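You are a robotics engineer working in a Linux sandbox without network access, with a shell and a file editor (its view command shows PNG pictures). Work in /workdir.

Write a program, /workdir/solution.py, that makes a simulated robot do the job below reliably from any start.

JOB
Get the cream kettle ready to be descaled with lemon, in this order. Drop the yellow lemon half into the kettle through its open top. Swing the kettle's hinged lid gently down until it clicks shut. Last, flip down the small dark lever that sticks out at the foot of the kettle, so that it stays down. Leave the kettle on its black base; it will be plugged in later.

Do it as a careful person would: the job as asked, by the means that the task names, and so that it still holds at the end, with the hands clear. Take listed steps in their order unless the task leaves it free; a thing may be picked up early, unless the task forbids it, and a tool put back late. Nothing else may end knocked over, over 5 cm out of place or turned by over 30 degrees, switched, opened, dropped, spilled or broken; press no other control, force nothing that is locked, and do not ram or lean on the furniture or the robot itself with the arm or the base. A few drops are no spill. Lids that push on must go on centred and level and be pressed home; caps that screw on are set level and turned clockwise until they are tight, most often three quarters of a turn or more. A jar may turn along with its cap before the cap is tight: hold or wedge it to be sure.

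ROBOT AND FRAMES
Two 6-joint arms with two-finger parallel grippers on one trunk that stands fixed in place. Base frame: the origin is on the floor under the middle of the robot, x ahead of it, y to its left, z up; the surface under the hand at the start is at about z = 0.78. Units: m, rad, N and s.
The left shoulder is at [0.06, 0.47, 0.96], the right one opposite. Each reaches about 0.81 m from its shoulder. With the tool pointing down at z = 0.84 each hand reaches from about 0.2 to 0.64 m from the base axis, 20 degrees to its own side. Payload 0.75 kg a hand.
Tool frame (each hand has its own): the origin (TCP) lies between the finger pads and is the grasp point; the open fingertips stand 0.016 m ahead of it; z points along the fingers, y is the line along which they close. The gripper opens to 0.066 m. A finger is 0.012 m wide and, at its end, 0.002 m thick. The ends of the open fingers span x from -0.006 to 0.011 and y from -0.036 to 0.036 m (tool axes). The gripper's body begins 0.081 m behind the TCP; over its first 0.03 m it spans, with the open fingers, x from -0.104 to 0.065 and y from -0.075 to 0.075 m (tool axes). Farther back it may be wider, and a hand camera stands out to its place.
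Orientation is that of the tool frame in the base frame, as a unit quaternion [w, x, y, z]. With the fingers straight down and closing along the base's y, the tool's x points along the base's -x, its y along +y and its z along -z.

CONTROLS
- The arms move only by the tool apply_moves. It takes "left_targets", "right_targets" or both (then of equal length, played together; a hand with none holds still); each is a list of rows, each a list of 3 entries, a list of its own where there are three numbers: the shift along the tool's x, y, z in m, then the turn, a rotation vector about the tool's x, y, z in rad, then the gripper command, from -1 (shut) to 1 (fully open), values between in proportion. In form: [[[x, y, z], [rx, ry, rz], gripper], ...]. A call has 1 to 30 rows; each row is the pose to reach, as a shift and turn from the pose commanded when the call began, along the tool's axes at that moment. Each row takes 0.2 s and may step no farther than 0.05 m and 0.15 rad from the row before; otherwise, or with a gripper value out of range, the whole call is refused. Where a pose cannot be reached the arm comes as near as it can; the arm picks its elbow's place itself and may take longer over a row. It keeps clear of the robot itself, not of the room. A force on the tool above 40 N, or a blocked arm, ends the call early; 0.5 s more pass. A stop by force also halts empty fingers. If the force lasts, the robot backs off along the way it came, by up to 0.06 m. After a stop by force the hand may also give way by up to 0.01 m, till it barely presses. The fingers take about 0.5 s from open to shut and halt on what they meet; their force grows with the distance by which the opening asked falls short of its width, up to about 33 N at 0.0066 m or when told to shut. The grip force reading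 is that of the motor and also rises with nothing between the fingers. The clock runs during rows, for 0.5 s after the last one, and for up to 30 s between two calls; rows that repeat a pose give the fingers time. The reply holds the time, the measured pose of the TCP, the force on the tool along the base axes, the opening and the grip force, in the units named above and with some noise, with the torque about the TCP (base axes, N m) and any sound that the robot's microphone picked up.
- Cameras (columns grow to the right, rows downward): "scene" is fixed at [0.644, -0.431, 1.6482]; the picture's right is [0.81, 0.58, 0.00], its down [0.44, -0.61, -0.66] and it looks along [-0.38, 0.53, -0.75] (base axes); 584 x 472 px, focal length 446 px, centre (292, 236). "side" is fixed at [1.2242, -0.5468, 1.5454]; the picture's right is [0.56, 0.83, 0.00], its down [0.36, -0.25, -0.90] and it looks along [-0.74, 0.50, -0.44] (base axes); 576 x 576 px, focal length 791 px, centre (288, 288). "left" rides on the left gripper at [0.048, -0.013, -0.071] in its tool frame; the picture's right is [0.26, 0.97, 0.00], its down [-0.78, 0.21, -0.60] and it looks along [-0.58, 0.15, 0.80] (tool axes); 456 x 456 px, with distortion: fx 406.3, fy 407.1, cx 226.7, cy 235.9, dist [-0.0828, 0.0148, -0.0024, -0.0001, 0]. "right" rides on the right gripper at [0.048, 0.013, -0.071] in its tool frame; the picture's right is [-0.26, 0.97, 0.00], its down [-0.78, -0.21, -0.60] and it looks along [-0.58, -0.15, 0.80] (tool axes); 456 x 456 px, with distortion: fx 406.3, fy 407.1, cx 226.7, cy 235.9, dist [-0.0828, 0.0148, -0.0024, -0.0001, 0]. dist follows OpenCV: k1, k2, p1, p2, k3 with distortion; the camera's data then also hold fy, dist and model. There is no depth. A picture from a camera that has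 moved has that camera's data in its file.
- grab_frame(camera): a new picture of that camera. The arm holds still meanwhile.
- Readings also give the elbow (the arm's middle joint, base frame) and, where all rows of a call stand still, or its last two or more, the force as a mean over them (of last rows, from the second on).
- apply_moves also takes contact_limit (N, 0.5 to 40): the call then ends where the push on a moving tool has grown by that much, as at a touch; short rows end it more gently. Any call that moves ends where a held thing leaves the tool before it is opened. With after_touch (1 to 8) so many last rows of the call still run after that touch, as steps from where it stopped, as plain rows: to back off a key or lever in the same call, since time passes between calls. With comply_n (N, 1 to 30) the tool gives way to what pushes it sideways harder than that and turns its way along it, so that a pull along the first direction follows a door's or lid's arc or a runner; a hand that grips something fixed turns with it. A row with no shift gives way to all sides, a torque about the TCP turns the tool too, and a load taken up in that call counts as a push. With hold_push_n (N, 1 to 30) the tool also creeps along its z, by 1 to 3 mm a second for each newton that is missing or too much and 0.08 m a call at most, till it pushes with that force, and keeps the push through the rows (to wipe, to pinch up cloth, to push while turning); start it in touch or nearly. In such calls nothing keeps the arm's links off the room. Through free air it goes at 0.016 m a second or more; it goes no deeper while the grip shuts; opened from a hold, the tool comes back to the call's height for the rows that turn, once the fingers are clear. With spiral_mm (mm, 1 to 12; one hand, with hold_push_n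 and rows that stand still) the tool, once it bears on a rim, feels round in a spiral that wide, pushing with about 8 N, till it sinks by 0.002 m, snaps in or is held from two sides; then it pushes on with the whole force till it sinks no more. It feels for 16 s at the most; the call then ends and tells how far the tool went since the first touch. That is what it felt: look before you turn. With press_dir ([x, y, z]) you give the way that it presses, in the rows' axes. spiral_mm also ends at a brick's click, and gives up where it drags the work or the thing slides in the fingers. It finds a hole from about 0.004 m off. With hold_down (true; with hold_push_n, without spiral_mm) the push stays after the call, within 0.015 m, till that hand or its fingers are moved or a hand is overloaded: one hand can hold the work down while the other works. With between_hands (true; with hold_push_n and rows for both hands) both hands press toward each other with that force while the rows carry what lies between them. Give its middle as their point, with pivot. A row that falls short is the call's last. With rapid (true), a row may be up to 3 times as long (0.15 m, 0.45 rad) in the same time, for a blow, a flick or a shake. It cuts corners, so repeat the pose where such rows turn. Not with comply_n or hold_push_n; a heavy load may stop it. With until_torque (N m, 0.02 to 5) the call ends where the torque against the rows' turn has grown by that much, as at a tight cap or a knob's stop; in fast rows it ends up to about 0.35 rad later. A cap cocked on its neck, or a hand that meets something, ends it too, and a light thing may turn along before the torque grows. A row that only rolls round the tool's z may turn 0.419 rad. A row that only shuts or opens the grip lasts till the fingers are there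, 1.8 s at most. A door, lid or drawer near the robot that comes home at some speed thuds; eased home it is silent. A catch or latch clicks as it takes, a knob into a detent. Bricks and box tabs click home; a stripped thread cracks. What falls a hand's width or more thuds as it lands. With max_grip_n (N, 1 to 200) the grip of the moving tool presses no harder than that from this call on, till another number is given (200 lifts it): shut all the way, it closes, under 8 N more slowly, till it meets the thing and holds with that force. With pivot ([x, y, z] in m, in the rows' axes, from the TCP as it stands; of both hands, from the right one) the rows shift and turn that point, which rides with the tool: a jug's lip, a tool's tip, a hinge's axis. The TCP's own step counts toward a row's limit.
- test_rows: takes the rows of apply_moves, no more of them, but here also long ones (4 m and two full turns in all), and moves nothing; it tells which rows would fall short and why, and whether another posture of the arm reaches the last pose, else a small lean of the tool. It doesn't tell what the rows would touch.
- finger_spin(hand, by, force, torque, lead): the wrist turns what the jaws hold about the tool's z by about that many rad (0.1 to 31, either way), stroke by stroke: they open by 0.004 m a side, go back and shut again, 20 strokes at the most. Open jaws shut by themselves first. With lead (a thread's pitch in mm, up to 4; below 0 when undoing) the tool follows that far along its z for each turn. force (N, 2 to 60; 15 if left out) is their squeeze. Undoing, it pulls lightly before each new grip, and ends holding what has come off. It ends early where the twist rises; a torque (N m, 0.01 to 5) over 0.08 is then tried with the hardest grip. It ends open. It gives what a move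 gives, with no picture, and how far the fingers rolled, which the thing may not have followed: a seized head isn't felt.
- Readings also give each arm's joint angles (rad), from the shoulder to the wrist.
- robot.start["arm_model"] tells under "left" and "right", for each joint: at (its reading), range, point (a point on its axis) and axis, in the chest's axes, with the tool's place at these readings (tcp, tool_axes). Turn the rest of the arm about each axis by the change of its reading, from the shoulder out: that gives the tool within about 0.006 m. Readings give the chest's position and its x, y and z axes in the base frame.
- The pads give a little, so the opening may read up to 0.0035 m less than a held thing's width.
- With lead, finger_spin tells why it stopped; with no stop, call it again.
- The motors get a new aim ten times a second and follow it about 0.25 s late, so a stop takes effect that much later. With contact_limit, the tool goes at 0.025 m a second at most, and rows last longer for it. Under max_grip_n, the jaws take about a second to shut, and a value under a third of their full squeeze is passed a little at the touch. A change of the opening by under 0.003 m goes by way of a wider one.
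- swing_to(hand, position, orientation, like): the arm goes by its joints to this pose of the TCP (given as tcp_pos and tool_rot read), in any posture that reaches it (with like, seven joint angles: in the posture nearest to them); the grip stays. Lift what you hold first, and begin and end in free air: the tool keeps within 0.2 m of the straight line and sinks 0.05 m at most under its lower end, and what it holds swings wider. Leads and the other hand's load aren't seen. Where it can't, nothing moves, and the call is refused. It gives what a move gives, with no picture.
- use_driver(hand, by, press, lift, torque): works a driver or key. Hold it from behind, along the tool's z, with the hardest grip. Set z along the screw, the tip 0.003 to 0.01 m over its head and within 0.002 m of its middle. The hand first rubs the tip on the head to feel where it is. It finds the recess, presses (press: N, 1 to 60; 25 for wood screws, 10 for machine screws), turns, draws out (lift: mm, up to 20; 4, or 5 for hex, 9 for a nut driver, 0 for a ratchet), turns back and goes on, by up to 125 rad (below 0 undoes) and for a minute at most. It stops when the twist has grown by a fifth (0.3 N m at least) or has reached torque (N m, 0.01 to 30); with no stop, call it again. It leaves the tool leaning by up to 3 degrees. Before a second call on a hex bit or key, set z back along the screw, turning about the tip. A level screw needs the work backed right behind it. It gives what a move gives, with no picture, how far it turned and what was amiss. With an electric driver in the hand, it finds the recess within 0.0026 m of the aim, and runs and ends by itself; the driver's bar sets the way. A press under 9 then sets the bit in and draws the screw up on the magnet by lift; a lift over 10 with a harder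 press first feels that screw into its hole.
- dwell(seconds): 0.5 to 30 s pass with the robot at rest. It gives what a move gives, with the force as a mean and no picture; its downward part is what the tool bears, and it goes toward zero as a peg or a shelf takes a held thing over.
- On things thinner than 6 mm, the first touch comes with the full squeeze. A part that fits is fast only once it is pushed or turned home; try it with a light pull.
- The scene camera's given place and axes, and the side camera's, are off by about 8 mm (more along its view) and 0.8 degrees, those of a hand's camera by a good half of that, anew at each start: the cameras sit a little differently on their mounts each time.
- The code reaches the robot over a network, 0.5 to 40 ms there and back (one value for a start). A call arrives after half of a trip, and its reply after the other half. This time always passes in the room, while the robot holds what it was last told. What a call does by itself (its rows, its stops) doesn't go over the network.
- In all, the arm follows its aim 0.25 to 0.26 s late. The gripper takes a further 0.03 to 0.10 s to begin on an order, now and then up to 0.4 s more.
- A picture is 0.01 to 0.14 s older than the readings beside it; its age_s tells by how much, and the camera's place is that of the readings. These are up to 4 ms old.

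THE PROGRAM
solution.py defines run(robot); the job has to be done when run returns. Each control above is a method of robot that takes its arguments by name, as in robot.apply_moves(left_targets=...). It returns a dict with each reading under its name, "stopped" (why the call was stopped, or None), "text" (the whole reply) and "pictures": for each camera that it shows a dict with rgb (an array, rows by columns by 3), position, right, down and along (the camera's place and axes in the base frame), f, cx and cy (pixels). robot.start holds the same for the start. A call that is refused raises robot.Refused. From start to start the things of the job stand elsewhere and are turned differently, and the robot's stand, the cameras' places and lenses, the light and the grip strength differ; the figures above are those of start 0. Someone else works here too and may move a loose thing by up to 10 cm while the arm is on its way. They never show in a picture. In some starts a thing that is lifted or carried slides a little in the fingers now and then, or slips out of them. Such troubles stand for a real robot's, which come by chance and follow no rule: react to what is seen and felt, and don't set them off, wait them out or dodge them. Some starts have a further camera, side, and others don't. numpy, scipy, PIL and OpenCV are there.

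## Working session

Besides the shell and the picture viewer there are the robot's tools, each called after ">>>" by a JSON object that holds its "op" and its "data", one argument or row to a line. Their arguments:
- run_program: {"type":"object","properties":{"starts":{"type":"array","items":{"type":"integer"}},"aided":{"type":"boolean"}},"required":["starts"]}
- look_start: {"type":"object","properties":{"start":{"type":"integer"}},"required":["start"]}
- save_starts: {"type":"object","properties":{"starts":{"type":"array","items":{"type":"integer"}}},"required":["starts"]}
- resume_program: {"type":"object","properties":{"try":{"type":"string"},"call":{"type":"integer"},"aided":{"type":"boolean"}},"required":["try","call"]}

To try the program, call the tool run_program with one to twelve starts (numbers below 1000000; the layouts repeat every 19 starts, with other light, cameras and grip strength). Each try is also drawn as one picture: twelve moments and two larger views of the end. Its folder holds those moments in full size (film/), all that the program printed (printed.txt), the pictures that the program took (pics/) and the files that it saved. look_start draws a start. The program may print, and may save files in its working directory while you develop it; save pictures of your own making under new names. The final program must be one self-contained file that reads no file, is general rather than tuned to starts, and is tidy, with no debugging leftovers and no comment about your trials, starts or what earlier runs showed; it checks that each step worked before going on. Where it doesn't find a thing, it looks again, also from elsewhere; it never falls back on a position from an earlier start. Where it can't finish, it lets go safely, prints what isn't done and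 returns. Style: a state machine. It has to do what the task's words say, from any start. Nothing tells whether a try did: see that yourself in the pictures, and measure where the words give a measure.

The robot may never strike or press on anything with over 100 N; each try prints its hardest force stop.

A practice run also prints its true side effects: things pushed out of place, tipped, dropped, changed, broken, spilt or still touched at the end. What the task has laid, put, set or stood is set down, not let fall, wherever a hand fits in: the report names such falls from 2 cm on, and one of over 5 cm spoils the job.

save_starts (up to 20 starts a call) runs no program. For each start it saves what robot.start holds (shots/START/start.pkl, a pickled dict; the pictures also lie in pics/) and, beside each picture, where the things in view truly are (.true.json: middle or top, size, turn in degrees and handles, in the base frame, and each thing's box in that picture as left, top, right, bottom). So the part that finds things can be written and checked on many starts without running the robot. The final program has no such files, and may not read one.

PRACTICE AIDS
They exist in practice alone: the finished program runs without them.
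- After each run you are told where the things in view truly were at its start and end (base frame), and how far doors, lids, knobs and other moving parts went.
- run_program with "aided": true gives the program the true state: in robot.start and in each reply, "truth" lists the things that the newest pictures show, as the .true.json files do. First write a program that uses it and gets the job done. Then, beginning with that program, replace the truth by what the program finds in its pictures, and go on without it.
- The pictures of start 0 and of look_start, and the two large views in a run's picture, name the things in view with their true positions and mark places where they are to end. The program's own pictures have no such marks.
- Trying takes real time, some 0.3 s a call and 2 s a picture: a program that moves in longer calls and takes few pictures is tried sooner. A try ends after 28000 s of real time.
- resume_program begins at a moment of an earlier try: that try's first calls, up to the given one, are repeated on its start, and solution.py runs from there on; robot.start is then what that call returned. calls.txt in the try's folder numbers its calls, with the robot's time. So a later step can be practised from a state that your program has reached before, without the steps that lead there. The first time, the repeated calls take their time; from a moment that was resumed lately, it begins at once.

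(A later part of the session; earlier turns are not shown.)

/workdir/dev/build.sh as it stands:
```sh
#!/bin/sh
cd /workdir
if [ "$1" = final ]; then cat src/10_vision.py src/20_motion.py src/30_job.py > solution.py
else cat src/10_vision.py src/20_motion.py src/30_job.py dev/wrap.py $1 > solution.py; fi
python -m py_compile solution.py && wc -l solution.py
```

```bash
cd /workdir; cat src/20_motion.py; cat dev/wrap.py
```

```text
class Kettle:
    """Where the kettle stands, and the angles of its lid and lever."""

    def __init__(self, frame, lid=LID_OPEN, lever=0.0):
        self.frame, self.lid, self.lever = frame, lid, lever

    @property
    def foot(self):
        return self.frame[:3, 3]

    @property
    def mouth(self):
        return self.foot + RIM_Z * UP

    @property
    def facing(self):
        return bearing(self.frame[:3, 0])

    def knob(self, angle):
        return apply(self.frame @ lid_frame(angle), KNOB_CENTRE)

    def paddle(self, angle):
        return apply(self.frame @ lever_frame(angle), PADDLE_TOP)

    def clearance(self, points):
        points = apply(inverse(self.frame), points)
        handle_and_spout = np.vstack([HANDLE_SPINE, [0.07, 0, RIM_Z - 0.005]])
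        return min(BODY_SOLID.distance(points).min(), BASE_SOLID.distance(points).min(),
                   LID_SOLID.distance(points, lid_frame(self.lid)).min(),
                   PADDLE_SOLID.distance(points, lever_frame(self.lever)).min(),
                   np.linalg.norm(points[:, None] - handle_and_spout, axis=2).min() - HANDLE_RADIUS)

    def in_line_with_mouth(self, view, camera, blob):
        eye, ray = camera[:3, 3], view.ray(camera, blob.centre)
        crossing = eye + ray * (self.mouth[2] - eye[2]) / min(ray[2], -1e-6)
        return np.linalg.norm(crossing - self.mouth) < RIM_RADIUS

    def shows_lemon(self, view, camera):
        return yellow_share(view, camera, self.foot + INNER_FLOOR) > 0.012

    def likeliest(self, view, camera, parts, settings):
        """The (lid, lever) angles among the settings at which these parts fit the view best."""
        camera = inverse(self.frame) @ camera

        def support(setting):
            edges = kettle_outline(camera[:3, 3], *setting)
            return view.support(camera, edges[np.isin(edges[:, 10], parts)], least=20)

        return max(settings, key=support)


# ---------------------------------------------------------------------- arms
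# A stance is [x, y, z, azimuth, tilt, roll]: the fingers lean from straight down
# by tilt toward the azimuth, and the hand is rolled about them. A route is a
# list of stances.

Pace = namedtuple("Pace", "shift turn")

BRISK, STEADY, GENTLE = Pace(0.03, 8.0), Pace(0.018, 4.5), Pace(0.005, 2.0)
ARM_LINK, HAND_LENGTH = 0.303, 0.2
TRAVEL_Z = COUNTER_Z + 0.38
SAG, SLACK, MOST_LEAD = 0.002, 0.0008, 0.025
HAND_BODY = np.array(
    [(x, y, z) for x, half in ((-0.104, 0.03), (-0.07, 0.035), (-0.035, 0.06), (0, 0.075),
                               (0.033, 0.06), (0.065, 0.03))
     for y in np.linspace(-half, half, 5) for z in (-0.081, -0.111)]
    + list(itertools.product((-0.04, 0.04), (-0.04, 0.04), (-0.15, -0.2))))


class Setback(Exception):
    """A step did not go as it should."""


class KettleLost(Setback):
    """A hand's camera does not show the kettle where it was thought to be."""


def stance(point, azimuth, tilt, roll=0.0, held_at=(0, 0, 0)):
    """The stance that brings the tool's point held_at to the given point."""
    at = np.r_[point, azimuth, tilt, roll].astype(float)
    at[:3] -= tool_frame(at)[:3, :3] @ held_at
    return at


def tool_frame(at):
    return pose(turn("ZYZ", [at[3], 180 - at[4], at[5]]), at[:3])


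def shifted(at, up=0.0, back=0.0):
    return at + np.r_[up * UP - back * heading(at[3]), 0, 0, 0]


def raised(at, height):
    return shifted(at, up=max(height - at[2], 0))


def fill_in(route, pace):
    """The stances along a route, one step apart, without the first."""
    path = []
    for start, end in zip(route, route[1:]):
        steps = max(np.linalg.norm((end - start)[:3]) / pace.shift,
                    np.linalg.norm((end - start)[3:]) / pace.turn, 1)
        path += list(np.linspace(start, end, int(np.ceil(steps)) + 1)[1:])
    return path


def steps_between(start, end):
    """Poses up to the end one, each within a row's reach of the one before."""
    shift = end[:3, 3] - start[:3, 3]
    spin = Rotation.from_matrix(end[:3, :3] @ start[:3, :3].T).as_rotvec()
    count = int(max(np.linalg.norm(shift) / 0.036, np.linalg.norm(spin) / 0.145)) + 1
    return [nudge(np.r_[shift, spin] * step / count, start[:3, 3]) @ start for step in range(1, count + 1)]


class Arm:
    """One arm and its camera.

    Stances are true poses. The readings differ from them by errors that sight()
    measures, and the command must lead the readings to overcome the joints' friction.
    """

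    def __init__(self, robot, side):
        self.robot, self.side = robot, side
        self.outward = 1 if side == "left" else -1
        self.shoulder = np.add(robot.start["chest position"], robot.start["arm_model"][side]["point"][1])
        self.take_reading(robot.start)
        self.forget_errors()
        self.command, self.lead, self.opening = self.reading, np.zeros(3), FULL_OPENING
        self.at = stance(self.reading[:3, 3], bearing(-self.reading[:3, 0]), 0)
        self.parking = self.lookout(0.26, 10)
        self.given_mount = inverse(self.reading) @ View(robot.start["pictures"][side]).camera
        self.mount, self.finger_pictures = self.given_mount, []
        self.clicks = 0

    # Readings

    def take_reading(self, reply):
        w, x, y, z = reply[self.side + "_tool_rot"]
        self.reading = pose(Rotation.from_quat([x, y, z, w]).as_matrix(), reply[self.side + "_tcp_pos"])
        self.width = reply[self.side + "_grip_width"]

    def listen(self, reply):
        self.clicks += sum("heard" in line and "click" in line for line in reply["text"].splitlines())

    def forget_errors(self):
        self.turn_error, self.shift_error = np.eye(3), np.zeros(3)

    @property
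    def tool(self):
        return pose(self.turn_error @ self.reading[:3, :3], self.reading[:3, 3] + self.shift_error)

    @property
    def mount_known(self):
        return self.mount is not self.given_mount

    def as_read(self, at):
        return pose(self.turn_error.T @ tool_frame(at)[:3, :3], at[:3] - self.shift_error)

    def bearing_to(self, point):
        return bearing(point - self.shoulder)

    def holds(self, widths):
        return self.opening == 0 and widths[0] < self.width < widths[1]

    # Seeing

    def picture(self):
        reply = self.robot.grab_frame(camera=self.side)
        self.listen(reply)
        return reply["pictures"][self.side]

    def look(self):
        """A new view from the hand, and the camera's true pose."""
        view = View(self.picture())
        view.cover(self.mount, finger_corners(self.width))
        self.reading = view.camera @ inverse(self.given_mount)
        return view, self.tool @ self.mount

    def find_mount(self, kettle):
        """Find the camera's place on the hand from the open fingers, with the backdrops averaged out."""
        for inward, tilt in ((10, 30), (15, 55), (30, 65), (40, 45), (0, 65), (-15, 55), (20, 10)):
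            self.travel(self.lookout(0.24 + 0.002 * tilt, inward, tilt), kettle)
            self.finger_pictures.append(self.picture())
            if len(self.finger_pictures) >= 4:
                blend = np.mean([picture["rgb"] for picture in self.finger_pictures], axis=0)
                fit = View(dict(self.finger_pictures[0], rgb=blend)).align(
                    self.given_mount, lambda eye: finger_outline(self.width), self.given_mount[:3, 3], 0.004, 0.35)
                if fit.quality > 0.5:
                    self.mount = fit.camera
                if fit.quality > 0.65:
                    return

    def sight(self, kettle, shift_doubt, turn_doubt, without=(), least=GOOD_FIT):
        """Measure the readings' errors on the kettle. Gives the view and the camera's true pose."""
        def outline(eye):
            edges = kettle_outline(eye, kettle.lid, kettle.lever)
            return edges[~np.isin(edges[:, 10], without)]

        view, camera = self.look()
        local = inverse(kettle.frame)
        fit = view.align(local @ camera, outline, apply(local, self.tool[:3, 3]), shift_doubt, turn_doubt)
        if fit.quality < least:
            raise KettleLost(f"the {self.side} camera doesn't show the kettle as expected")
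        tool = kettle.frame @ fit.camera @ inverse(self.mount)
        self.turn_error = tool[:3, :3] @ self.reading[:3, :3].T
        self.shift_error = tool[:3, 3] - self.reading[:3, 3]
        return view, kettle.frame @ fit.camera

    # Planning

    def reaches(self, at, spare):
        """Whether the joints can take this stance with so much stretch, and a degree per cm, to spare."""
        unrolled = self.as_read(np.r_[at[:5], 0])
        wrist = apply(unrolled, [0, 0, -HAND_LENGTH]) - self.shoulder
        span = np.linalg.norm(wrist)
        if not 0.15 < span < 2 * ARM_LINK - spare:
            return False
        rise, bend = np.degrees([np.arcsin(wrist[2] / span), np.arccos(span / (2 * ARM_LINK))])
        hand = turn("ZY", [bearing(wrist), 90 - rise + bend]).T @ unrolled[:3, :3]
        pitch = np.degrees(np.arccos(hand[2, 2]))
        spin, roll = bearing(hand[:, 2]), bearing(hand[2] * [-1, 1, 1]) + at[5]
        return min(pitch - 8, 126 - pitch, 125 - abs(spin), 175 - abs(roll), rise + bend - 11) > 100 * spare

    def room(self, path, kettle, with_fingers):
        """How near the hand comes to the kettle along a path."""
        points = HAND_BODY
        if with_fingers:
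            points = np.vstack([points] + [np.linspace(corners[:4], corners[4:], 5).reshape(-1, 3)
                                           for corners in finger_corners(self.width)])
        return kettle.clearance(np.vstack([apply(tool_frame(at), points) for at in path]))

    def choose(self, routes, kettle, spares=(0.05, 0.03, 0.015), with_fingers=True):
        """The first route with ample room and stretch to spare, else the roomiest that will do."""
        paths = [(route, [at for at in (route[0], *fill_in(route, BRISK)) if at is not self.at]) for route in routes]
        best, most = None, 0.002
        for spare, (route, path) in itertools.product(spares, paths):
            if all(self.reaches(at, spare) for at in path[::-1]):
                room = self.room(path, kettle, with_fingers) if kettle else np.inf
                if room > 0.016:
                    return route
                if room > most:
                    best, most = route, room
        return best

    # Moving

    def follow(self, route, pace):
        poses = [self.command]
        for at in fill_in([self.at, *route], pace):
            poses += steps_between(poses[-1], pose(position=self.lead) @ self.as_read(at))
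        self.at = route[-1]
        self.play(poses[1:] + poses[-1:])

    def play(self, poses, **options):
        for first in range(0, len(poses), 30):
            batch = poses[first:first + 30]
            rows = [[step[:3, 3].tolist(), Rotation.from_matrix(step[:3, :3]).as_rotvec().tolist(),
                     2 * self.opening / FULL_OPENING - 1] for step in inverse(self.command) @ batch]
            reply = self.robot.apply_moves(**{self.side + "_targets": rows}, **options)
            self.take_reading(reply)
            self.listen(reply)
            self.command = batch[-1]
            if reply["stopped"]:
                self.stay()
                raise Setback(f"the {self.side} arm stopped: {reply['stopped']}")

    def stay(self):
        """Take the pose in which the arm has come to rest as the commanded one."""
        def mismatch(angles):
            wrong = self.tool[:3, :3].T @ tool_frame(np.r_[0, 0, 0, angles])[:3, :3]
            return np.r_[Rotation.from_matrix(wrong).as_rotvec(degrees=True), 0.05 * (angles - self.at[3:])]

        self.command, self.lead = self.reading, np.zeros(3)
        self.at = np.r_[self.tool[:3, 3], least_squares(mismatch, self.at[3:]).x]

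    def grip(self, opening, force=200):
        self.opening = opening
        self.play([self.command] * 3, max_grip_n=force)

    def pause(self):
        """Hold still, so that fingers that have lost their hold have time to shut."""
        self.play([self.command] * 5)

    def relax(self):
        """Lead the command by no more than the arm sags; friction keeps the tool where it is."""
        self.lead = SAG * UP
        self.follow([self.at], STEADY)

    def step_to(self, goal, share=0.8):
        """Make a short move, leading the command by a share of what the tool has fallen short."""
        short = self.at[:3] - self.tool[:3, 3]
        short -= np.clip(short, -SLACK, SLACK)
        self.lead = np.clip(self.lead + share * short, -MOST_LEAD, MOST_LEAD)
        self.follow([goal], GENTLE)

    def creep_to(self, goal, tolerance=0.002):
        for at in fill_in([self.at, goal], Pace(0.012, 5)):
            self.step_to(at)
        for _ in range(4):
            if np.linalg.norm(goal[:3] - self.tool[:3, 3]) > tolerance:
                self.step_to(goal, 1.0)

    def withdraw(self, up, back):
        self.lead = np.zeros(3)
        self.follow([shifted(self.at, up, back)], STEADY)

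    def travel(self, goal, kettle, pace=BRISK):
        """Go through free air, round the kettle."""
        up, over = raised(self.at, TRAVEL_Z), raised(goal, TRAVEL_Z)
        level = raised(self.at, goal[2]), raised(goal, self.at[2])
        back = shifted(self.at, 0.03, 0.1)
        ways = [[], level, [up], [over], [up, over], [back], [back, over], [up, self.parking]]
        route = self.choose([[self.at, *way, goal] for way in ways], kettle, spares=(0.004,))
        if route is None:
            raise Setback(f"the {self.side} hand has no clear way")
        self.lead = np.zeros(3)
        self.follow(route[1:], pace)

    def lookout(self, distance, inward, tilt=10):
        """A stance high over the counter, so far from the shoulder and turned so far inward."""
        azimuth = -inward * self.outward
        return stance([*(self.shoulder + distance * heading(azimuth))[:2], TRAVEL_Z], azimuth, tilt)

    def park(self, kettle):
        if not np.allclose(self.at, self.parking):
            self.travel(self.parking, kettle)


# ======================= development logging (not part of the final program)
import json as _json, pickle as _pickle, traceback as _tb, time as _time
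_LOG = open("log.txt", "w"); _REC = []; _N = [0]; _TRUTH = {}
def _log(*a): print(*a, file=_LOG, flush=True)
def _things(r):
    t = r.get("truth")
    if t is None: return {}
    return {x["name"]: x for x in (t if isinstance(t, list) else t["things"])}
class _Spy:
    def __init__(s, robot): s._r = robot; s.start = robot.start; s.Refused = robot.Refused; s.job = None; s.n = 0; s.maxF = 0; _TRUTH.update(_things(robot.start))
    def __getattr__(s, name):
        f = getattr(s._r, name)
        def call(**kw):
            r = f(**kw); s.n += 1; _TRUTH.update(_things(r))
            extra = [l for l in r["text"].splitlines() if "heard" in l or "stop" in l]
            if name == "apply_moves":
                side = "left" if "left_targets" in kw else "right"
                a = [x for x in s.job.arms if x.side == side][0]
                s.maxF = max(s.maxF, np.linalg.norm(r[side + '_ft_force']))
                p = np.array(r[side + "_tcp_pos"]) + a.shift_error
                _log(f"{s.n:3d} t={r['time']:.1f} {side[0]} n={len(kw[side + '_targets'])} p={p.round(4)} miss={((p - a.at[:3]) * 1000).round(1)} lead={(a.lead * 1000).round(1)} ang={a.at[3:].round(0)} w={r[side + '_grip_width']} gf={r[side + '_grip_force']} F={r[side + '_ft_force']}", r["stopped"] or "", *extra)
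            else:
                _log(f"{s.n:3d} {list(kw.values())}", *extra, *[f"{k.split()[-1]}={v.get('handles', [v['centre']])[0] if 'lid' in k else v['centre']}/{v.get('now', v.get('tilt'))}" for k, v in _things(r).items() if k in ('lemon half', 'kettle', 'kettle lid', 'kettle switch')])
                if name == "grab_frame": s.last_pic = r["pictures"][kw["camera"]]
            return r
        return call
def _overlay(view, camera, edges, tag):
    im = cv2.resize(view.rgb[..., ::-1], None, fx=1.5, fy=1.5, interpolation=cv2.INTER_CUBIC)
    for p in view.project(camera, edges[:, :3]):
        if np.abs(p).max() < 2000: cv2.circle(im, tuple(int(v) for v in (p + 0.5) * 1.5), 1, (0, 0, 255), -1)
    _N[0] += 1; cv2.putText(im, tag, (4, 20), 0, 0.7, (0, 255, 0), 2); cv2.imwrite(f"fit{_N[0]:02d}.jpg", im)
_align = View.align
def _spy_align(self, camera, outline, about, sd, td):
    fit = _align(self, camera, outline, about, sd, td)
    d = fit.camera @ inverse(camera)
    _log(f"    fit{_N[0] + 1:02d} q={fit.quality:.2f} shift={((apply(d, about) - about) * 1000).round(1)} turn={Rotation.from_matrix(d[:3, :3]).as_rotvec(degrees=True).round(1)}")
    _REC.append(dict(n=_N[0] + 1, rgb=self.rgb, covered=self.covered, focal=self.focal, middle=self.middle, guess=camera, about=about, sd=sd, td=td, fit=tuple(fit), lid=_JOB[0].kettle and _JOB[0].kettle.lid, lever=_JOB[0].kettle and _JOB[0].kettle.lever))
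    _overlay(self, fit.camera, outline(fit.camera[:3, 3]), f"{_STATE[0]} {fit.quality:.2f}")
    return fit
View.align = _spy_align
_fit_lemon = fit_lemon
def fit_lemon(view, camera, foot, blob):
    r = _fit_lemon(view, camera, foot, blob); _log("    lemon ray", foot.round(4), "fit", r.round(4), "area", round(blob.area))
    _overlay(view, camera, r + LEMON_DOME, "lemon"); return r
_ys = yellow_share
def yellow_share(*a):
    r = _ys(*a); _log('    yellow share', round(r, 3)); return r
_lk = Kettle.likeliest
def _spy_lk(self, view, camera, parts, settings):
    r = _lk(self, view, camera, parts, settings); c = inverse(self.frame) @ camera; sup = []
    for st in settings:
        e = kettle_outline(c[:3, 3], *st); sup.append(view.support(c, e[np.isin(e[:, 10], parts)], least=20))
    _log('    likeliest', r, round(max(sup), 2), np.round(sup[:20], 2).tolist()); return r
Kettle.likeliest = _spy_lk
_sk = search_kettle
def search_kettle(*a):
    r = _sk(*a); _log('    search', r[0] is not None and r[0][:2, 3].round(3), round(r[1], 2)); return r
_STATE = [""]; _JOB = [None]; _TRAIL = []
def _wrap(name):
    f = getattr(Job, name)
    def g(self):
        _STATE[0] = name; _log("==", name); _TRAIL.append(name); return f(self)
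    setattr(Job, name, g)
for _s in State: _wrap(_s.name.lower())
def run(robot):
    spy = _Spy(robot); job = spy.job = _JOB[0] = Job(spy)
    try: job.run()
    except Exception: print(_tb.format_exc()[-1200:])
    _log('maxF', round(spy.maxF, 1)); print('maxF', round(spy.maxF, 1), end=' ')
    if job.kettle: _log("kettle", job.kettle.foot.round(4), round(job.kettle.facing, 1))
    print(" ".join(_TRAIL).replace("find_kettle find_lemon reach_lemon grasp_lemon carry_lemon drop_lemon check_lemon", "[LEMON]").replace("check_lid grasp_knob swing_lid check_lid", "[LID]").replace("check_lever press_lever check_lever finish", "[LEVER]")); _pickle.dump(_REC, open("fits.pkl", "wb"))
```

```bash
cd /workdir; cp solution.py dev/solution_v23_final.py; cp -r src dev/src_v23; dev/build.sh; awk '/== grasp_knob/{f=1} f' runs/022_start316/log.txt | cut -c1-210 | head -120
```

```text
1345 solution.py
== grasp_knob
 80 t=133.4 r n=9 p=[ 0.4687 -0.2276  1.1011] miss=[-3.1 -2.7 -2.3] lead=[0. 0. 0.] ang=[90. 55.  0.] w=0.0659 gf=0.1 F=[-15.5, -1.3, -6.7] 
 81 ['right'] half=[0.49, -0.021, 0.826]/148 kettle=[0.47, -0.031, 0.894]/0 lid=[0.47, -0.074, 1.072]/81.9 switch=[0.373, -0.055, 0.818]/0.0
    fit17 q=0.62 shift=[ 7.5 -6.1 15.4] turn=[-3.9 -3.4 -1.7]
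 82 t=138.3 r n=8 p=[ 0.4697 -0.1116  1.0991] miss=[-2.5 -3.9 -2.2] lead=[0. 0. 0.] ang=[90. 55.  0.] w=0.0659 gf=0.0 F=[-15.8, -9.4, -5.8] 
 83 ['right'] half=[0.49, -0.021, 0.826]/148 kettle=[0.47, -0.031, 0.894]/0 lid=[0.47, -0.074, 1.072]/81.9 switch=[0.373, -0.055, 0.818]/0.0
    fit18 q=0.63 shift=[-3.3 -1.4 -3. ] turn=[0.5 0.4 0.3]
 84 t=141.8 r n=3 p=[ 0.4722 -0.1145  1.0967] miss=[ 0.1 -6.9 -4.6] lead=[0. 0. 0.] ang=[90. 55.  0.] w=0.0461 gf=0.1 F=[-6.2, -4.8, -1.4] 
 85 t=143.1 r n=4 p=[ 0.47   -0.097   1.0965] miss=[-2.1  0.8  2. ] lead=[0.  4.8 3.1] ang=[90. 55.  0.] w=0.0461 gf=0.0 F=[-11.0, -7.2, -1.2] 
 86 t=144.4 r n=4 p=[ 0.4709 -0.0865  1.0877] miss=[-1.2  1.5  0.1] lead=[1.  4.8 2.1] ang=[90. 55.  0.] w=0.0461 gf=0.1 F=[-16.2, -10.6, -4.9] 
 87 ['right'] half=[0.49, -0.021, 0.826]/148 kettle=[0.47, -0.031, 0.894]/0 lid=[0.47, -0.074, 1.072]/81.9 switch=[0.373, -0.055, 0.818]/0.0
    fit19 q=0.64 shift=[-1.2 -0.9 -0.6] turn=[0.1 0.1 0.1]
 88 t=147.5 r n=3 p=[ 0.4727 -0.0805  1.0835] miss=[0.5 1.  0.5] lead=[1.9 5.  2.1] ang=[90. 55.  0.] w=0.0461 gf=0.0 F=[-10.2, -8.7, -1.9] 
 89 t=148.7 r n=3 p=[ 0.4721 -0.073   1.0788] miss=[-0.2  1.9  0.4] lead=[1.9 4.9 2.1] ang=[90. 55.  0.] w=0.0461 gf=0.1 F=[-13.4, -10.2, -4.7] 
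 90 t=149.6 r n=2 p=[ 0.4713 -0.0747  1.0736] miss=[-1.   0.2 -4.8] lead=[0. 0. 2.] ang=[90. 55.  0.] w=0.0461 gf=0.1 F=[10.2, 5.3, 5.6] 
 91 t=152.3 r n=3 p=[ 0.4726 -0.076   1.0712] miss=[ 0.3 -1.1 -7.2] lead=[0. 0. 2.] ang=[90. 55.  0.] w=0.0223 gf=3.7 F=[-1.4, -0.4, -0.8] 
 92 t=153.6 r n=3 p=[ 0.4723 -0.0754  1.072 ] miss=[ 0.  -0.5 -6.4] lead=[0. 0. 2.] ang=[90. 55.  0.] w=0.0464 gf=0.1 F=[10.8, 5.8, 5.2] 
 93 t=155.2 r n=5 p=[ 0.475  -0.1147  1.1061] miss=[  2.9   1.2 -22.3] lead=[0. 0. 0.] ang=[90. 55.  0.] w=0.0464 gf=0.1 F=[0.0, 2.0, -8.3] 
 94 t=156.3 r n=3 p=[ 0.4751 -0.115   1.1089] miss=[  3.    0.9 -19.5] lead=[0. 0. 0.] ang=[90. 55.  0.] w=0.0662 gf=0.0 F=[1.2, 2.1, -6.0] 
== grasp_knob
 95 t=157.8 r n=5 p=[ 0.4763 -0.2257  1.0897] miss=[  4.4  -0.8 -13.7] lead=[0. 0. 0.] ang=[90. 55.  0.] w=0.0662 gf=0.1 F=[18.2, 5.9, 2.2] 
 96 ['right'] half=[0.489, -0.021, 0.826]/148 kettle=[0.47, -0.032, 0.894]/0 lid=[0.469, -0.075, 1.072]/81.9 switch=[0.373, -0.055, 0.818]/0.0
    fit20 q=0.63 shift=[4.3 0.9 4.3] turn=[-0.5 -0.7 -0.2]
 97 t=163.1 r n=8 p=[ 0.469  -0.1119  1.0991] miss=[-3.1 -4.2 -2.3] lead=[0. 0. 0.] ang=[90. 55.  0.] w=0.0662 gf=0.0 F=[-14.2, -8.8, -4.8] 
 98 ['right'] half=[0.489, -0.021, 0.826]/148 kettle=[0.47, -0.032, 0.894]/0 lid=[0.469, -0.075, 1.072]/81.9 switch=[0.373, -0.055, 0.818]/0.0
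    fit21 q=0.60 shift=[-3.  -0.7 -4. ] turn=[0.4 0.4 0.3]
 99 t=166.8 r n=3 p=[ 0.4709 -0.1138  1.0956] miss=[-1.2 -6.1 -5.7] lead=[0. 0. 0.] ang=[90. 55.  0.] w=0.0462 gf=0.0 F=[-9.4, -6.9, -2.0] 
100 t=168.1 r n=4 p=[ 0.4707 -0.098   1.0967] miss=[-1.4 -0.1  2.2] lead=[0.3 4.2 4. ] ang=[90. 55.  0.] w=0.0462 gf=0.0 F=[-14.8, -8.9, -5.4] 
101 t=169.4 r n=4 p=[ 0.4712 -0.0874  1.0889] miss=[-1.   0.6  1.3] lead=[0.9 4.2 2.8] ang=[90. 55.  0.] w=0.0462 gf=0.0 F=[-12.6, -8.2, -3.8] 
102 ['right'] half=[0.489, -0.021, 0.826]/148 kettle=[0.47, -0.032, 0.894]/0 lid=[0.469, -0.075, 1.072]/81.9 switch=[0.373, -0.055, 0.818]/0.0
    fit22 q=0.64 shift=[-1.3 -0.7 -0.7] turn=[0.1 0.2 0.1]
103 t=172.6 r n=3 p=[ 0.4728 -0.0803  1.0852] miss=[0.6 1.1 2.2] lead=[1.7 5.  2.4] ang=[90. 55.  0.] w=0.0462 gf=0.1 F=[-8.2, -5.6, 1.2] 
104 t=173.7 r n=3 p=[ 0.4726 -0.0741  1.0789] miss=[0.4 0.8 0.5] lead=[1.7 4.7 1.3] ang=[90. 55.  0.] w=0.0462 gf=0.0 F=[-9.3, -7.4, -0.7] 
105 t=174.6 r n=2 p=[ 0.4715 -0.075   1.0752] miss=[-0.7 -0.1 -3.2] lead=[0. 0. 2.] ang=[90. 55.  0.] w=0.0462 gf=0.0 F=[9.5, 5.1, 5.0] 
106 t=177.3 r n=3 p=[ 0.4724 -0.0758  1.0747] miss=[ 0.2 -0.9 -3.7] lead=[0. 0. 2.] ang=[90. 55.  0.] w=0.0238 gf=6.8 F=[9.2, 4.0, 5.5] 
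107 t=178.7 r n=3 p=[ 0.4723 -0.0763  1.0742] miss=[ 0.1 -1.4 -4.2] lead=[0. 0. 2.] ang=[90. 55.  0.] w=0.0465 gf=0.1 F=[-9.1, -5.7, -5.0] 
108 t=180.2 r n=5 p=[ 0.4751 -0.1147  1.1061] miss=[  3.    1.1 -22.3] lead=[0. 0. 0.] ang=[90. 55.  0.] w=0.0465 gf=0.0 F=[1.1, 1.9, -8.4] 
109 t=181.5 r n=3 p=[ 0.4751 -0.115   1.1079] miss=[  3.    0.8 -20.5] lead=[0. 0. 0.] ang=[90. 55.  0.] w=0.0659 gf=0.2 F=[3.3, 2.2, -6.2] 
== grasp_knob
110 t=183.1 r n=5 p=[ 0.4766 -0.2265  1.09  ] miss=[  4.8  -1.6 -13.4] lead=[0. 0. 0.] ang=[90. 55.  0.] w=0.0659 gf=0.2 F=[17.4, 5.7, 1.5] 
111 ['right'] half=[0.489, -0.022, 0.826]/148 kettle=[0.469, -0.032, 0.894]/0 lid=[0.469, -0.075, 1.072]/82.0 switch=[0.372, -0.055, 0.818]/0.0
    fit23 q=0.63 shift=[ 4.5 -0.2  3.9] turn=[-0.5 -0.7  0.1]
112 t=188.2 r n=8 p=[ 0.4706 -0.1112  1.0999] miss=[-1.5 -3.6 -1.4] lead=[0. 0. 0.] ang=[90. 55.  0.] w=0.0659 gf=0.0 F=[-7.1, -5.4, -1.8] 
113 ['right'] half=[0.489, -0.022, 0.826]/148 kettle=[0.469, -0.032, 0.894]/0 lid=[0.469, -0.075, 1.072]/82.0 switch=[0.372, -0.055, 0.818]/0.0
    fit24 q=0.60 shift=[-2.9  0.1 -4. ] turn=[0.5 0.4 0.3]
114 t=191.8 r n=3 p=[ 0.4709 -0.1137  1.0959] miss=[-1.2 -6.  -5.4] lead=[0. 0. 0.] ang=[90. 55.  0.] w=0.046 gf=0.1 F=[-12.2, -6.4, -4.5] 
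115 t=193.1 r n=4 p=[ 0.4703 -0.0979  1.0972] miss=[-1.8 -0.   2.8] lead=[0.3 4.2 3.7] ang=[90. 55.  0.] w=0.046 gf=0.1 F=[-10.6, -7.9, -1.7] 
116 t=194.5 r n=4 p=[ 0.4701 -0.0878  1.088 ] miss=[-2.   0.2  0.5] lead=[1.1 4.2 2.1] ang=[90. 55.  0.] w=0.046 gf=0.1 F=[-14.4, -9.3, -3.2] 
117 ['right'] half=[0.489, -0.022, 0.826]/148 kettle=[0.469, -0.032, 0.894]/0 lid=[0.469, -0.075, 1.072]/82.0 switch=[0.372, -0.055, 0.818]/0.0
    fit25 q=0.60 shift=[-1.3 -0.9 -0.1] turn=[0.1 0.1 0. ]
118 t=197.5 r n=3 p=[ 0.4719 -0.0801  1.0832] miss=[-0.3  1.3  0.2] lead=[2.5 5.3 2.1] ang=[90. 55.  0.] w=0.046 gf=0.2 F=[-14.9, -9.6, -4.1] 
119 t=198.6 r n=3 p=[ 0.4725 -0.0737  1.0778] miss=[ 0.3  1.2 -0.6] lead=[2.5 4.9 2.1] ang=[90. 55.  0.] w=0.046 gf=0.0 F=[-13.4, -10.4, -5.0] 
120 t=199.6 r n=2 p=[ 0.4717 -0.0749  1.0726] miss=[-0.5 -0.  -5.8] lead=[0. 0. 2.] ang=[90. 55.  0.] w=0.046 gf=0.0 F=[11.1, 7.3, 5.2] 
121 t=202.3 r n=3 p=[ 0.4727 -0.0755  1.0714] miss=[ 0.5 -0.6 -7. ] lead=[0. 0. 2.] ang=[90. 55.  0.] w=0.0226 gf=4.8 F=[8.6, 2.7, 2.7] 
122 t=203.6 r n=3 p=[ 0.4727 -0.0756  1.0715] miss=[ 0.5 -0.7 -6.9] lead=[0. 0. 2.] ang=[90. 55.  0.] w=0.0456 gf=0.0 F=[-3.3, -1.1, -2.8] 
123 t=205.1 r n=5 p=[ 0.4752 -0.1145  1.1063] miss=[  3.1   1.3 -22.1] lead=[0. 0. 0.] ang=[90. 55.  0.] w=0.0456 gf=0.1 F=[-0.7, 1.8, -8.6] 
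124 t=206.9 r n=3 p=[ 0.4753 -0.1153  1.1073] miss=[  3.2   0.5 -21.1] lead=[0. 0. 0.] ang=[90. 55.  0.] w=0.0658 gf=0.1 F=[3.8, 0.7, -6.4] 
== grasp_knob
125 t=208.4 r n=5 p=[ 0.4769 -0.226   1.0902] miss=[  5.1  -1.1 -13.2] lead=[0. 0. 0.] ang=[90. 55.  0.] w=0.0658 gf=0.0 F=[17.9, 6.7, 2.0] 
126 ['right'] half=[0.489, -0.022, 0.826]/148 kettle=[0.469, -0.033, 0.894]/0 lid=[0.468, -0.076, 1.072]/82.0 switch=[0.372, -0.055, 0.818]/0.0
    fit26 q=0.61 shift=[ 4.7 -0.6  4. ] turn=[-0.5 -0.5  0. ]
127 t=213.9 r n=8 p=[ 0.4693 -0.1115  1.0991] miss=[-2.8 -3.8 -2.3] lead=[0. 0. 0.] ang=[90. 55.  0.] w=0.0658 gf=0.1 F=[-15.4, -8.7, -4.9] 
128 ['right'] half=[0.489, -0.022, 0.826]/148 kettle=[0.469, -0.033, 0.894]/0 lid=[0.468, -0.076, 1.072]/82.0 switch=[0.372, -0.055, 0.818]/0.0
    fit27 q=0.60 shift=[-3.   0.6 -3.7] turn=[0.4 0.4 0.3]
129 t=217.2 r n=3 p=[ 0.4701 -0.1133  1.0954] miss=[-2.  -5.6 -5.9] lead=[0. 0. 0.] ang=[90. 55.  0.] w=0.0456 gf=0.0 F=[-8.0, -5.1, -1.4] 
130 t=218.6 r n=4 p=[ 0.4711 -0.0976  1.0965] miss=[-1.1  0.3  2. ] lead=[1.  3.8 4.1] ang=[90. 55.  0.] w=0.0456 gf=0.0 F=[-12.7, -9.4, -4.1] 
131 t=219.9 r n=4 p=[ 0.4708 -0.0875  1.0895] miss=[-1.4  0.5  1.9] lead=[1.2 3.8 3.1] ang=[90. 55.  0.] w=0.0456 gf=0.1 F=[-11.9, -8.9, -2.6] 
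132 ['right'] half=[0.489, -0.022, 0.826]/148 kettle=[0.469, -0.033, 0.894]/0 lid=[0.468, -0.076, 1.072]/82.0 switch=[0.372, -0.055, 0.818]/0.0
    fit28 q=0.61 shift=[-1.6 -0.8 -0.5] turn=[0.1 0.1 0.1]
133 t=223.1 r n=3 p=[ 0.4731 -0.0797  1.0841] miss=[0.9 1.7 1.1] lead=[2.2 4.9 2.4] ang=[90. 55.  0.] w=0.0456 gf=0.0 F=[-6.8, -5.2, 0.4] 
134 t=224.2 r n=3 p=[ 0.4728 -0.0743  1.0807] miss=[0.6 0.6 2.3] lead=[2.1 4.2 2.1] ang=[90. 55.  0.] w=0.0456 gf=0.0 F=[-5.3, -4.5, 1.6] 
135 t=225.2 r n=2 p=[ 0.4731 -0.074   1.0808] miss=[0.9 0.9 2.4] lead=[2.1 4.2 0.6] ang=[90. 55.  0.] w=0.0456 gf=0.0 F=[-0.7, -2.2, 3.7] 
136 t=226.1 r n=2 p=[ 0.4733 -0.0738  1.0794] miss=[1.1 1.1 1. ] lead=[ 2.   4.2 -1. ] ang=[90. 55.  0.] w=0.0456 gf=0.0 F=[3.4, 0.5, 7.1] 
137 t=227.0 r n=2 p=[ 0.4725 -0.0746  1.0759] miss=[ 0.3  0.3 -2.5] lead=[0. 0. 2.] ang=[90. 55.  0.] w=0.0456 gf=0.0 F=[7.5, 5.2, 4.5] 
138 t=229.7 r n=3 p=[ 0.4729 -0.0759  1.0736] miss=[ 0.7 -1.  -4.8] lead=[0. 0. 2.] ang=[90. 55.  0.] w=0.023 gf=6.4 F=[-3.7, -1.6, -0.1] 
== swing_lid
139 t=230.9 r n=3 p=[ 0.4724 -0.0736  1.0742] miss=[-0.5 -5.8 -0.2] lead=[0. 0. 2.] ang=[90. 55.  0.] w=0.023 gf=7.2 F=[-14.1, -13.0, 0.0] 
140 t=232.0 r n=3 p=[ 0.4731 -0.0612  1.0748] miss=[ 0.2 -1.6  0.4] lead=[0. 4. 2.] ang=[90. 55.  0.] w=0.023 gf=6.7 F=[-13.9, -11.2, 0.0] 
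141 t=233.1 r n=3 p=[ 0.4731 -0.0525  1.0742] miss=[ 0.1 -1.   0.6] lead=[0.  4.6 2. ] ang=[90. 55.  0.] w=0.023 gf=6.5 F=[-13.2, -11.1, 0.7] 
142 t=234.3 r n=3 p=[ 0.4732 -0.0451  1.0729] miss=[ 0.2 -1.5  1. ] lead=[0.  4.7 2. ] ang=[90. 55.  0.] w=0.023 gf=5.8 F=[-12.5, -12.2, 0.0] 
143 t=235.4 r n=3 p=[ 0.4733 -0.0366  1.0701] miss=[ 0.3 -0.8  0.8] lead=[0.  5.3 1.8] ang=[90. 55.  0.] w=0.0229 gf=6.8 F=[-11.8, -10.2, -0.2] 
144 t=236.5 r n=3 p=[ 0.4731 -0.0288  1.0667] miss=[ 0.1 -0.4  0.7] lead=[0.  5.3 1.8] ang=[90. 55.  0.] w=0.0229 gf=6.7 F=[-14.2, -12.2, 0.8] 
145 t=237.7 r n=3 p=[ 0.4734 -0.0214  1.0624] miss=[ 0.4 -0.1  0.5] lead=[0.  5.3 1.8] ang=[90. 55.  0.] w=0.0229 gf=6.3 F=[-13.7, -13.1, 0.4] 
146 t=238.8 r n=3 p=[ 0.4734 -0.0144  1.0574] miss=[0.3 0.3 0.3] lead=[0.  5.3 1.8] ang=[90. 55.  0.] w=0.0229 gf=6.8 F=[-12.1, -11.8, 0.1] 
147 t=239.9 r n=3 p=[ 0.4732 -0.0086  1.052 ] miss=[0.1 0.1 0.3] lead=[0.  5.3 1.8] ang=[90. 55.  0.] w=0.0229 gf=6.0 F=[-13.4, -12.1, 0.3] 
148 t=241.1 r n=3 p=[ 0.4732 -0.0031  1.0454] miss=[ 0.1  0.1 -0.2] lead=[0.  5.3 1.8] ang=[90. 55.  0.] w=0.0228 gf=6.6 F=[-14.1, -13.4, 0.2] 
149 t=242.2 r n=3 p=[0.4732 0.0019 1.0384] miss=[ 0.1  0.3 -0.6] lead=[0.  5.3 1.8] ang=[90. 55.  0.] w=0.0228 gf=5.7 F=[-6.6, -8.3, 1.2] 
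150 t=243.3 r n=3 p=[0.4733 0.0054 1.0327] miss=[ 0.2 -0.2  0.7] lead=[0.  5.3 1.8] ang=[90. 55.  0.] w=0.0228 gf=5.7 F=[1.3, -2.7, 4.0] 
151 t=244.2 r n=2 p=[0.4736 0.007  1.0306] miss=[0.5 0.2 1.1] lead=[0.  5.3 1.8] ang=[90. 55.  0.] w=0.0228 gf=5.8 F=[1.1, -1.6, 5.3] 
152 t=245.2 r n=2 p=[0.4734 0.0081 1.0278] miss=[0.3 0.2 0.8] lead=[0.  5.3 1.6] ang=[90. 55.  0.] w=0.0228 gf=6.1 F=[-1.4, -3.5, 3.7] 
153 t=246.1 r n=2 p=[0.4737 0.0095 1.0256] miss=[0.6 0.6 1.1] lead=[0.  5.3 1.6] ang=[90. 55.  0.] w=0.0228 gf=6.0 F=[0.4, -1.7, 3.9] 
154 t=247.0 r n=2 p=[0.4737 0.0103 1.0235] miss=[0.6 0.4 1.5] lead=[0.  5.3 1.4] ang=[90. 55.  0.] w=0.0228 gf=5.9 F=[2.8, -0.9, 5.8] 
155 t=247.9 r n=2 p=[0.4735 0.0112 1.021 ] miss=[0.4 0.5 1.6] lead=[0.  5.3 0.8] ang=[90. 55.  0.] w=0.0228 gf=6.2 F=[3.4, -1.4, 6.0]  heard: click
156 t=248.9 r n=2 p=[0.4732 0.0108 1.0206] miss=[0.1 0.1 1.2] lead=[0. 0. 2.] ang=[90. 55.  0.] w=0.0228 gf=6.2 F=[16.1, 12.3, 8.2] 
157 t=250.2 r n=3 p=[0.4718 0.0118 1.0201] miss=[-1.3  1.1  0.7] lead=[0. 0. 2.] ang=[90. 55.  0.] w=0.0462 gf=0.1 F=[10.7, 8.5, 7.0] 
158 t=251.7 r n=5 p=[ 0.475  -0.0282  1.0497] miss=[  2.    2.  -19.7] lead=[0. 0. 0.] ang=[90. 55.  0.] w=0.0462 gf=0.1 F=[18.2, 14.6, 1.2] 
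159 t=253.1 r n=3 p=[ 0.475  -0.0288  1.0494] miss=[  2.    1.4 -20. ] lead=[0. 0. 0.] ang=[90. 55.  0.] w=0.0658 gf=0.1 F=[18.3, 13.9, 1.5] 
== check_lid
160 t=255.4 r n=9 p=[ 0.3001 -0.1477  1.108 ] miss=[  1.5  -0.3 -12. ] lead=[0. 0. 0.] ang=[41. 15.  0.] w=0.0658 gf=0.1 F=[0.2, 0.2, -8.6] 
161 ['right'] half=[0.49, -0.021, 0.826]/148 kettle=[0.47, -0.031, 0.894]/0 lid=[0.472, 0.014, 1.018]/-0.0 switch=[0.372, -0.051, 0.818]/0.0
    fit29 q=0.59 shift=[-10.7   1.7  -7.7] turn=[4.2 3.9 2.9]
    likeliest (1, 0.0) 0.43 [0.42, 0.43, 0.37, 0.34, 0.32, 0.28, 0.3, 0.29, 0.26, 0.24, 0.22, 0.21, 0.18, 0.15, 0.17, 0.16, 0.13, 0.11, 0.11, 0.13]
== check_lever
162 t=262.1 r n=10 p=[ 0.2924 -0.0995  0.9042] miss=[-0.4  0.3  5. ] lead=[0. 0. 0.] ang=[30. 45.  0.] w=0.0658 gf=0.0 F=[0.8, 3.2, 6.1] 
163 ['right'] half=[0.49, -0.021, 0.826]/148 kettle=[0.47, -0.031, 0.894]/0 lid=[0.472, 0.014, 1.018]/-0.0 switch=[0.372, -0.051, 0.818]/0.0
    fit30 q=0.64 shift=[-17.3 -15.   -2.4] turn=[-3.7  2.5 -4.8]
    likeliest (0.0, 0) 0.38 [0.25, 0.38, 0.33, 0.21, 0.2, 0.16, 0.15, 0.16, 0.19, 0.2, 0.2, 0.2]
== press_lever
164 t=266.2 r n=5 p=[ 0.3282 -0.0815  0.8697] miss=[-3.7 -4.1  0.4] lead=[0. 0. 0.] ang=[30. 45.  0.] w=0.0658 gf=0.1 F=[-5.3, -10.2, 4.2] 
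165 ['right'] half=[0.49, -0.021, 0.826]/148 kettle=[0.47, -0.031, 0.894]/0 lid=[0.472, 0.014, 1.018]/-0.0 switch=[0.372, -0.051, 0.818]/0.0
    fit31 q=0.62 shift=[3.8 0.8 1.6] turn=[-0.5 -0.  -0.7]
166 t=273.2 r n=3 p=[ 0.3286 -0.0754  0.8715] miss=[-3.3  2.   2.3] lead=[0. 0. 0.] ang=[30. 45.  0.] w=0.0 gf=0.0 F=[-2.3, -4.8, 3.5] 
167 t=274.5 r n=4 p=[ 0.363  -0.061   0.8595] miss=[-3.6 -3.5  0.3] lead=[0. 0. 0.] ang=[30. 45.  0.] w=0.0 gf=0.0 F=[-7.1, -10.6, 5.5] 
168 t=275.6 r n=3 p=[ 0.3672 -0.0574  0.8535] miss=[-1.5 -1.2  0.3] lead=[2.2 2.2 0. ] ang=[30. 45.  0.] w=0.0 gf=0.0 F=[-6.3, -10.8, 5.1] 
169 t=276.8 r n=3 p=[ 0.3699 -0.0559  0.848 ] miss=[-1.  -0.9  0.8] lead=[2.8 2.5 0. ] ang=[30. 45.  0.] w=0.0 gf=0.0 F=[-7.2, -10.4, 5.1] 
170 t=277.9 r n=3 p=[ 0.3706 -0.0547  0.8405] miss=[-0.3  0.3  1.3] lead=[2.9 2.5 0. ] ang=[30. 45.  0.] w=0.0 gf=0.1 F=[-5.1, -8.4, 5.3] 
171 t=278.8 r n=2 p=[ 0.3712 -0.0541  0.8396] miss=[0.3 0.9 3.4] lead=[2.9 2.5 0. ] ang=[30. 45.  0.] w=0.0 gf=0.1 F=[-3.8, -6.7, 5.7] 
172 t=279.7 r n=2 p=[ 0.3712 -0.0536  0.8368] miss=[0.3 1.4 3.6] lead=[2.9 2.4 0. ] ang=[30. 45.  0.] w=0.0 gf=0.2 F=[-4.5, -6.0, 7.0] 
173 t=280.7 r n=2 p=[ 0.3717 -0.054   0.8331] miss=[0.8 1.  2.9] lead=[2.9 2.1 0. ] ang=[30. 45.  0.] w=0.0 gf=0.0 F=[-3.1, -5.2, 5.8]  heard: click
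174 t=282.0 r n=4 p=[ 0.3612 -0.0616  0.8659] miss=[ -1.   -1.6 -14.3] lead=[0. 0. 0.] ang=[30. 45.  0.] w=0.0 gf=0.0 F=[7.1, 12.4, -8.2] 
```

>>> {"op": "run_program", "data": {
  "starts": [411],
  "aided": true
}}

```text
start 411: the program ran to its end; ended at 234 s after 141 calls; force stops 0; side effects: none; picture: runs/024_start411/film.png
truly, at the start (base frame, m): lemon half middle [0.388, 0.199, 0.797], turned -44.0 degrees; kettle middle [0.47, -0.031, 0.894], turned -90.0 degrees; kettle lid middle [0.471, -0.053, 1.052], turned to 81.8 degrees (shut 0.0, open 82.0); kettle switch middle [0.373, -0.056, 0.818], turned to 0.0 degrees (shut 0.0, open 14.0); kettle base plug middle [0.438, -0.33, 0.801], turned -90.0 degrees; kettle base middle [0.47, 0.0, 0.791], turned -90.0 degrees
truly, at the end (base frame, m): lemon half middle [0.489, -0.013, 0.827], turned -31.0 degrees; kettle middle [0.469, -0.025, 0.894], turned -94.0 degrees; kettle lid middle [0.472, 0.002, 0.995], turned to -0.0 degrees (shut 0.0, open 82.0); kettle switch middle [0.372, -0.042, 0.809], turned to 14.0 degrees (shut 0.0, open 14.0); kettle base plug middle [0.438, -0.33, 0.801], turned -91.0 degrees; kettle base cord middle [0.451, -0.2, 0.788]
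truly, parts that move: kettle lid turns from 0 (shut) to 82 (open) degrees: 81.8 at the start, -0 to 82 on the way, -0 at the end; kettle switch turns from 0 (shut) to 14 (open) degrees: 0 at the start, 0 to 14 on the way, 14 at the end; left table drawer slides from 0 (shut) to 320 (open) mm: 0 at the start, 0 to 0 on the way, 0 at the end; right table drawer slides from 0 (shut) to 320 (open) mm: 0 at the start, 0 to 0 on the way, 0 at the end
maxF 27.6 [LEMON] check_lid grasp_knob grasp_knob grasp_knob grasp_knob swing_lid check_lid [LEVER]
```

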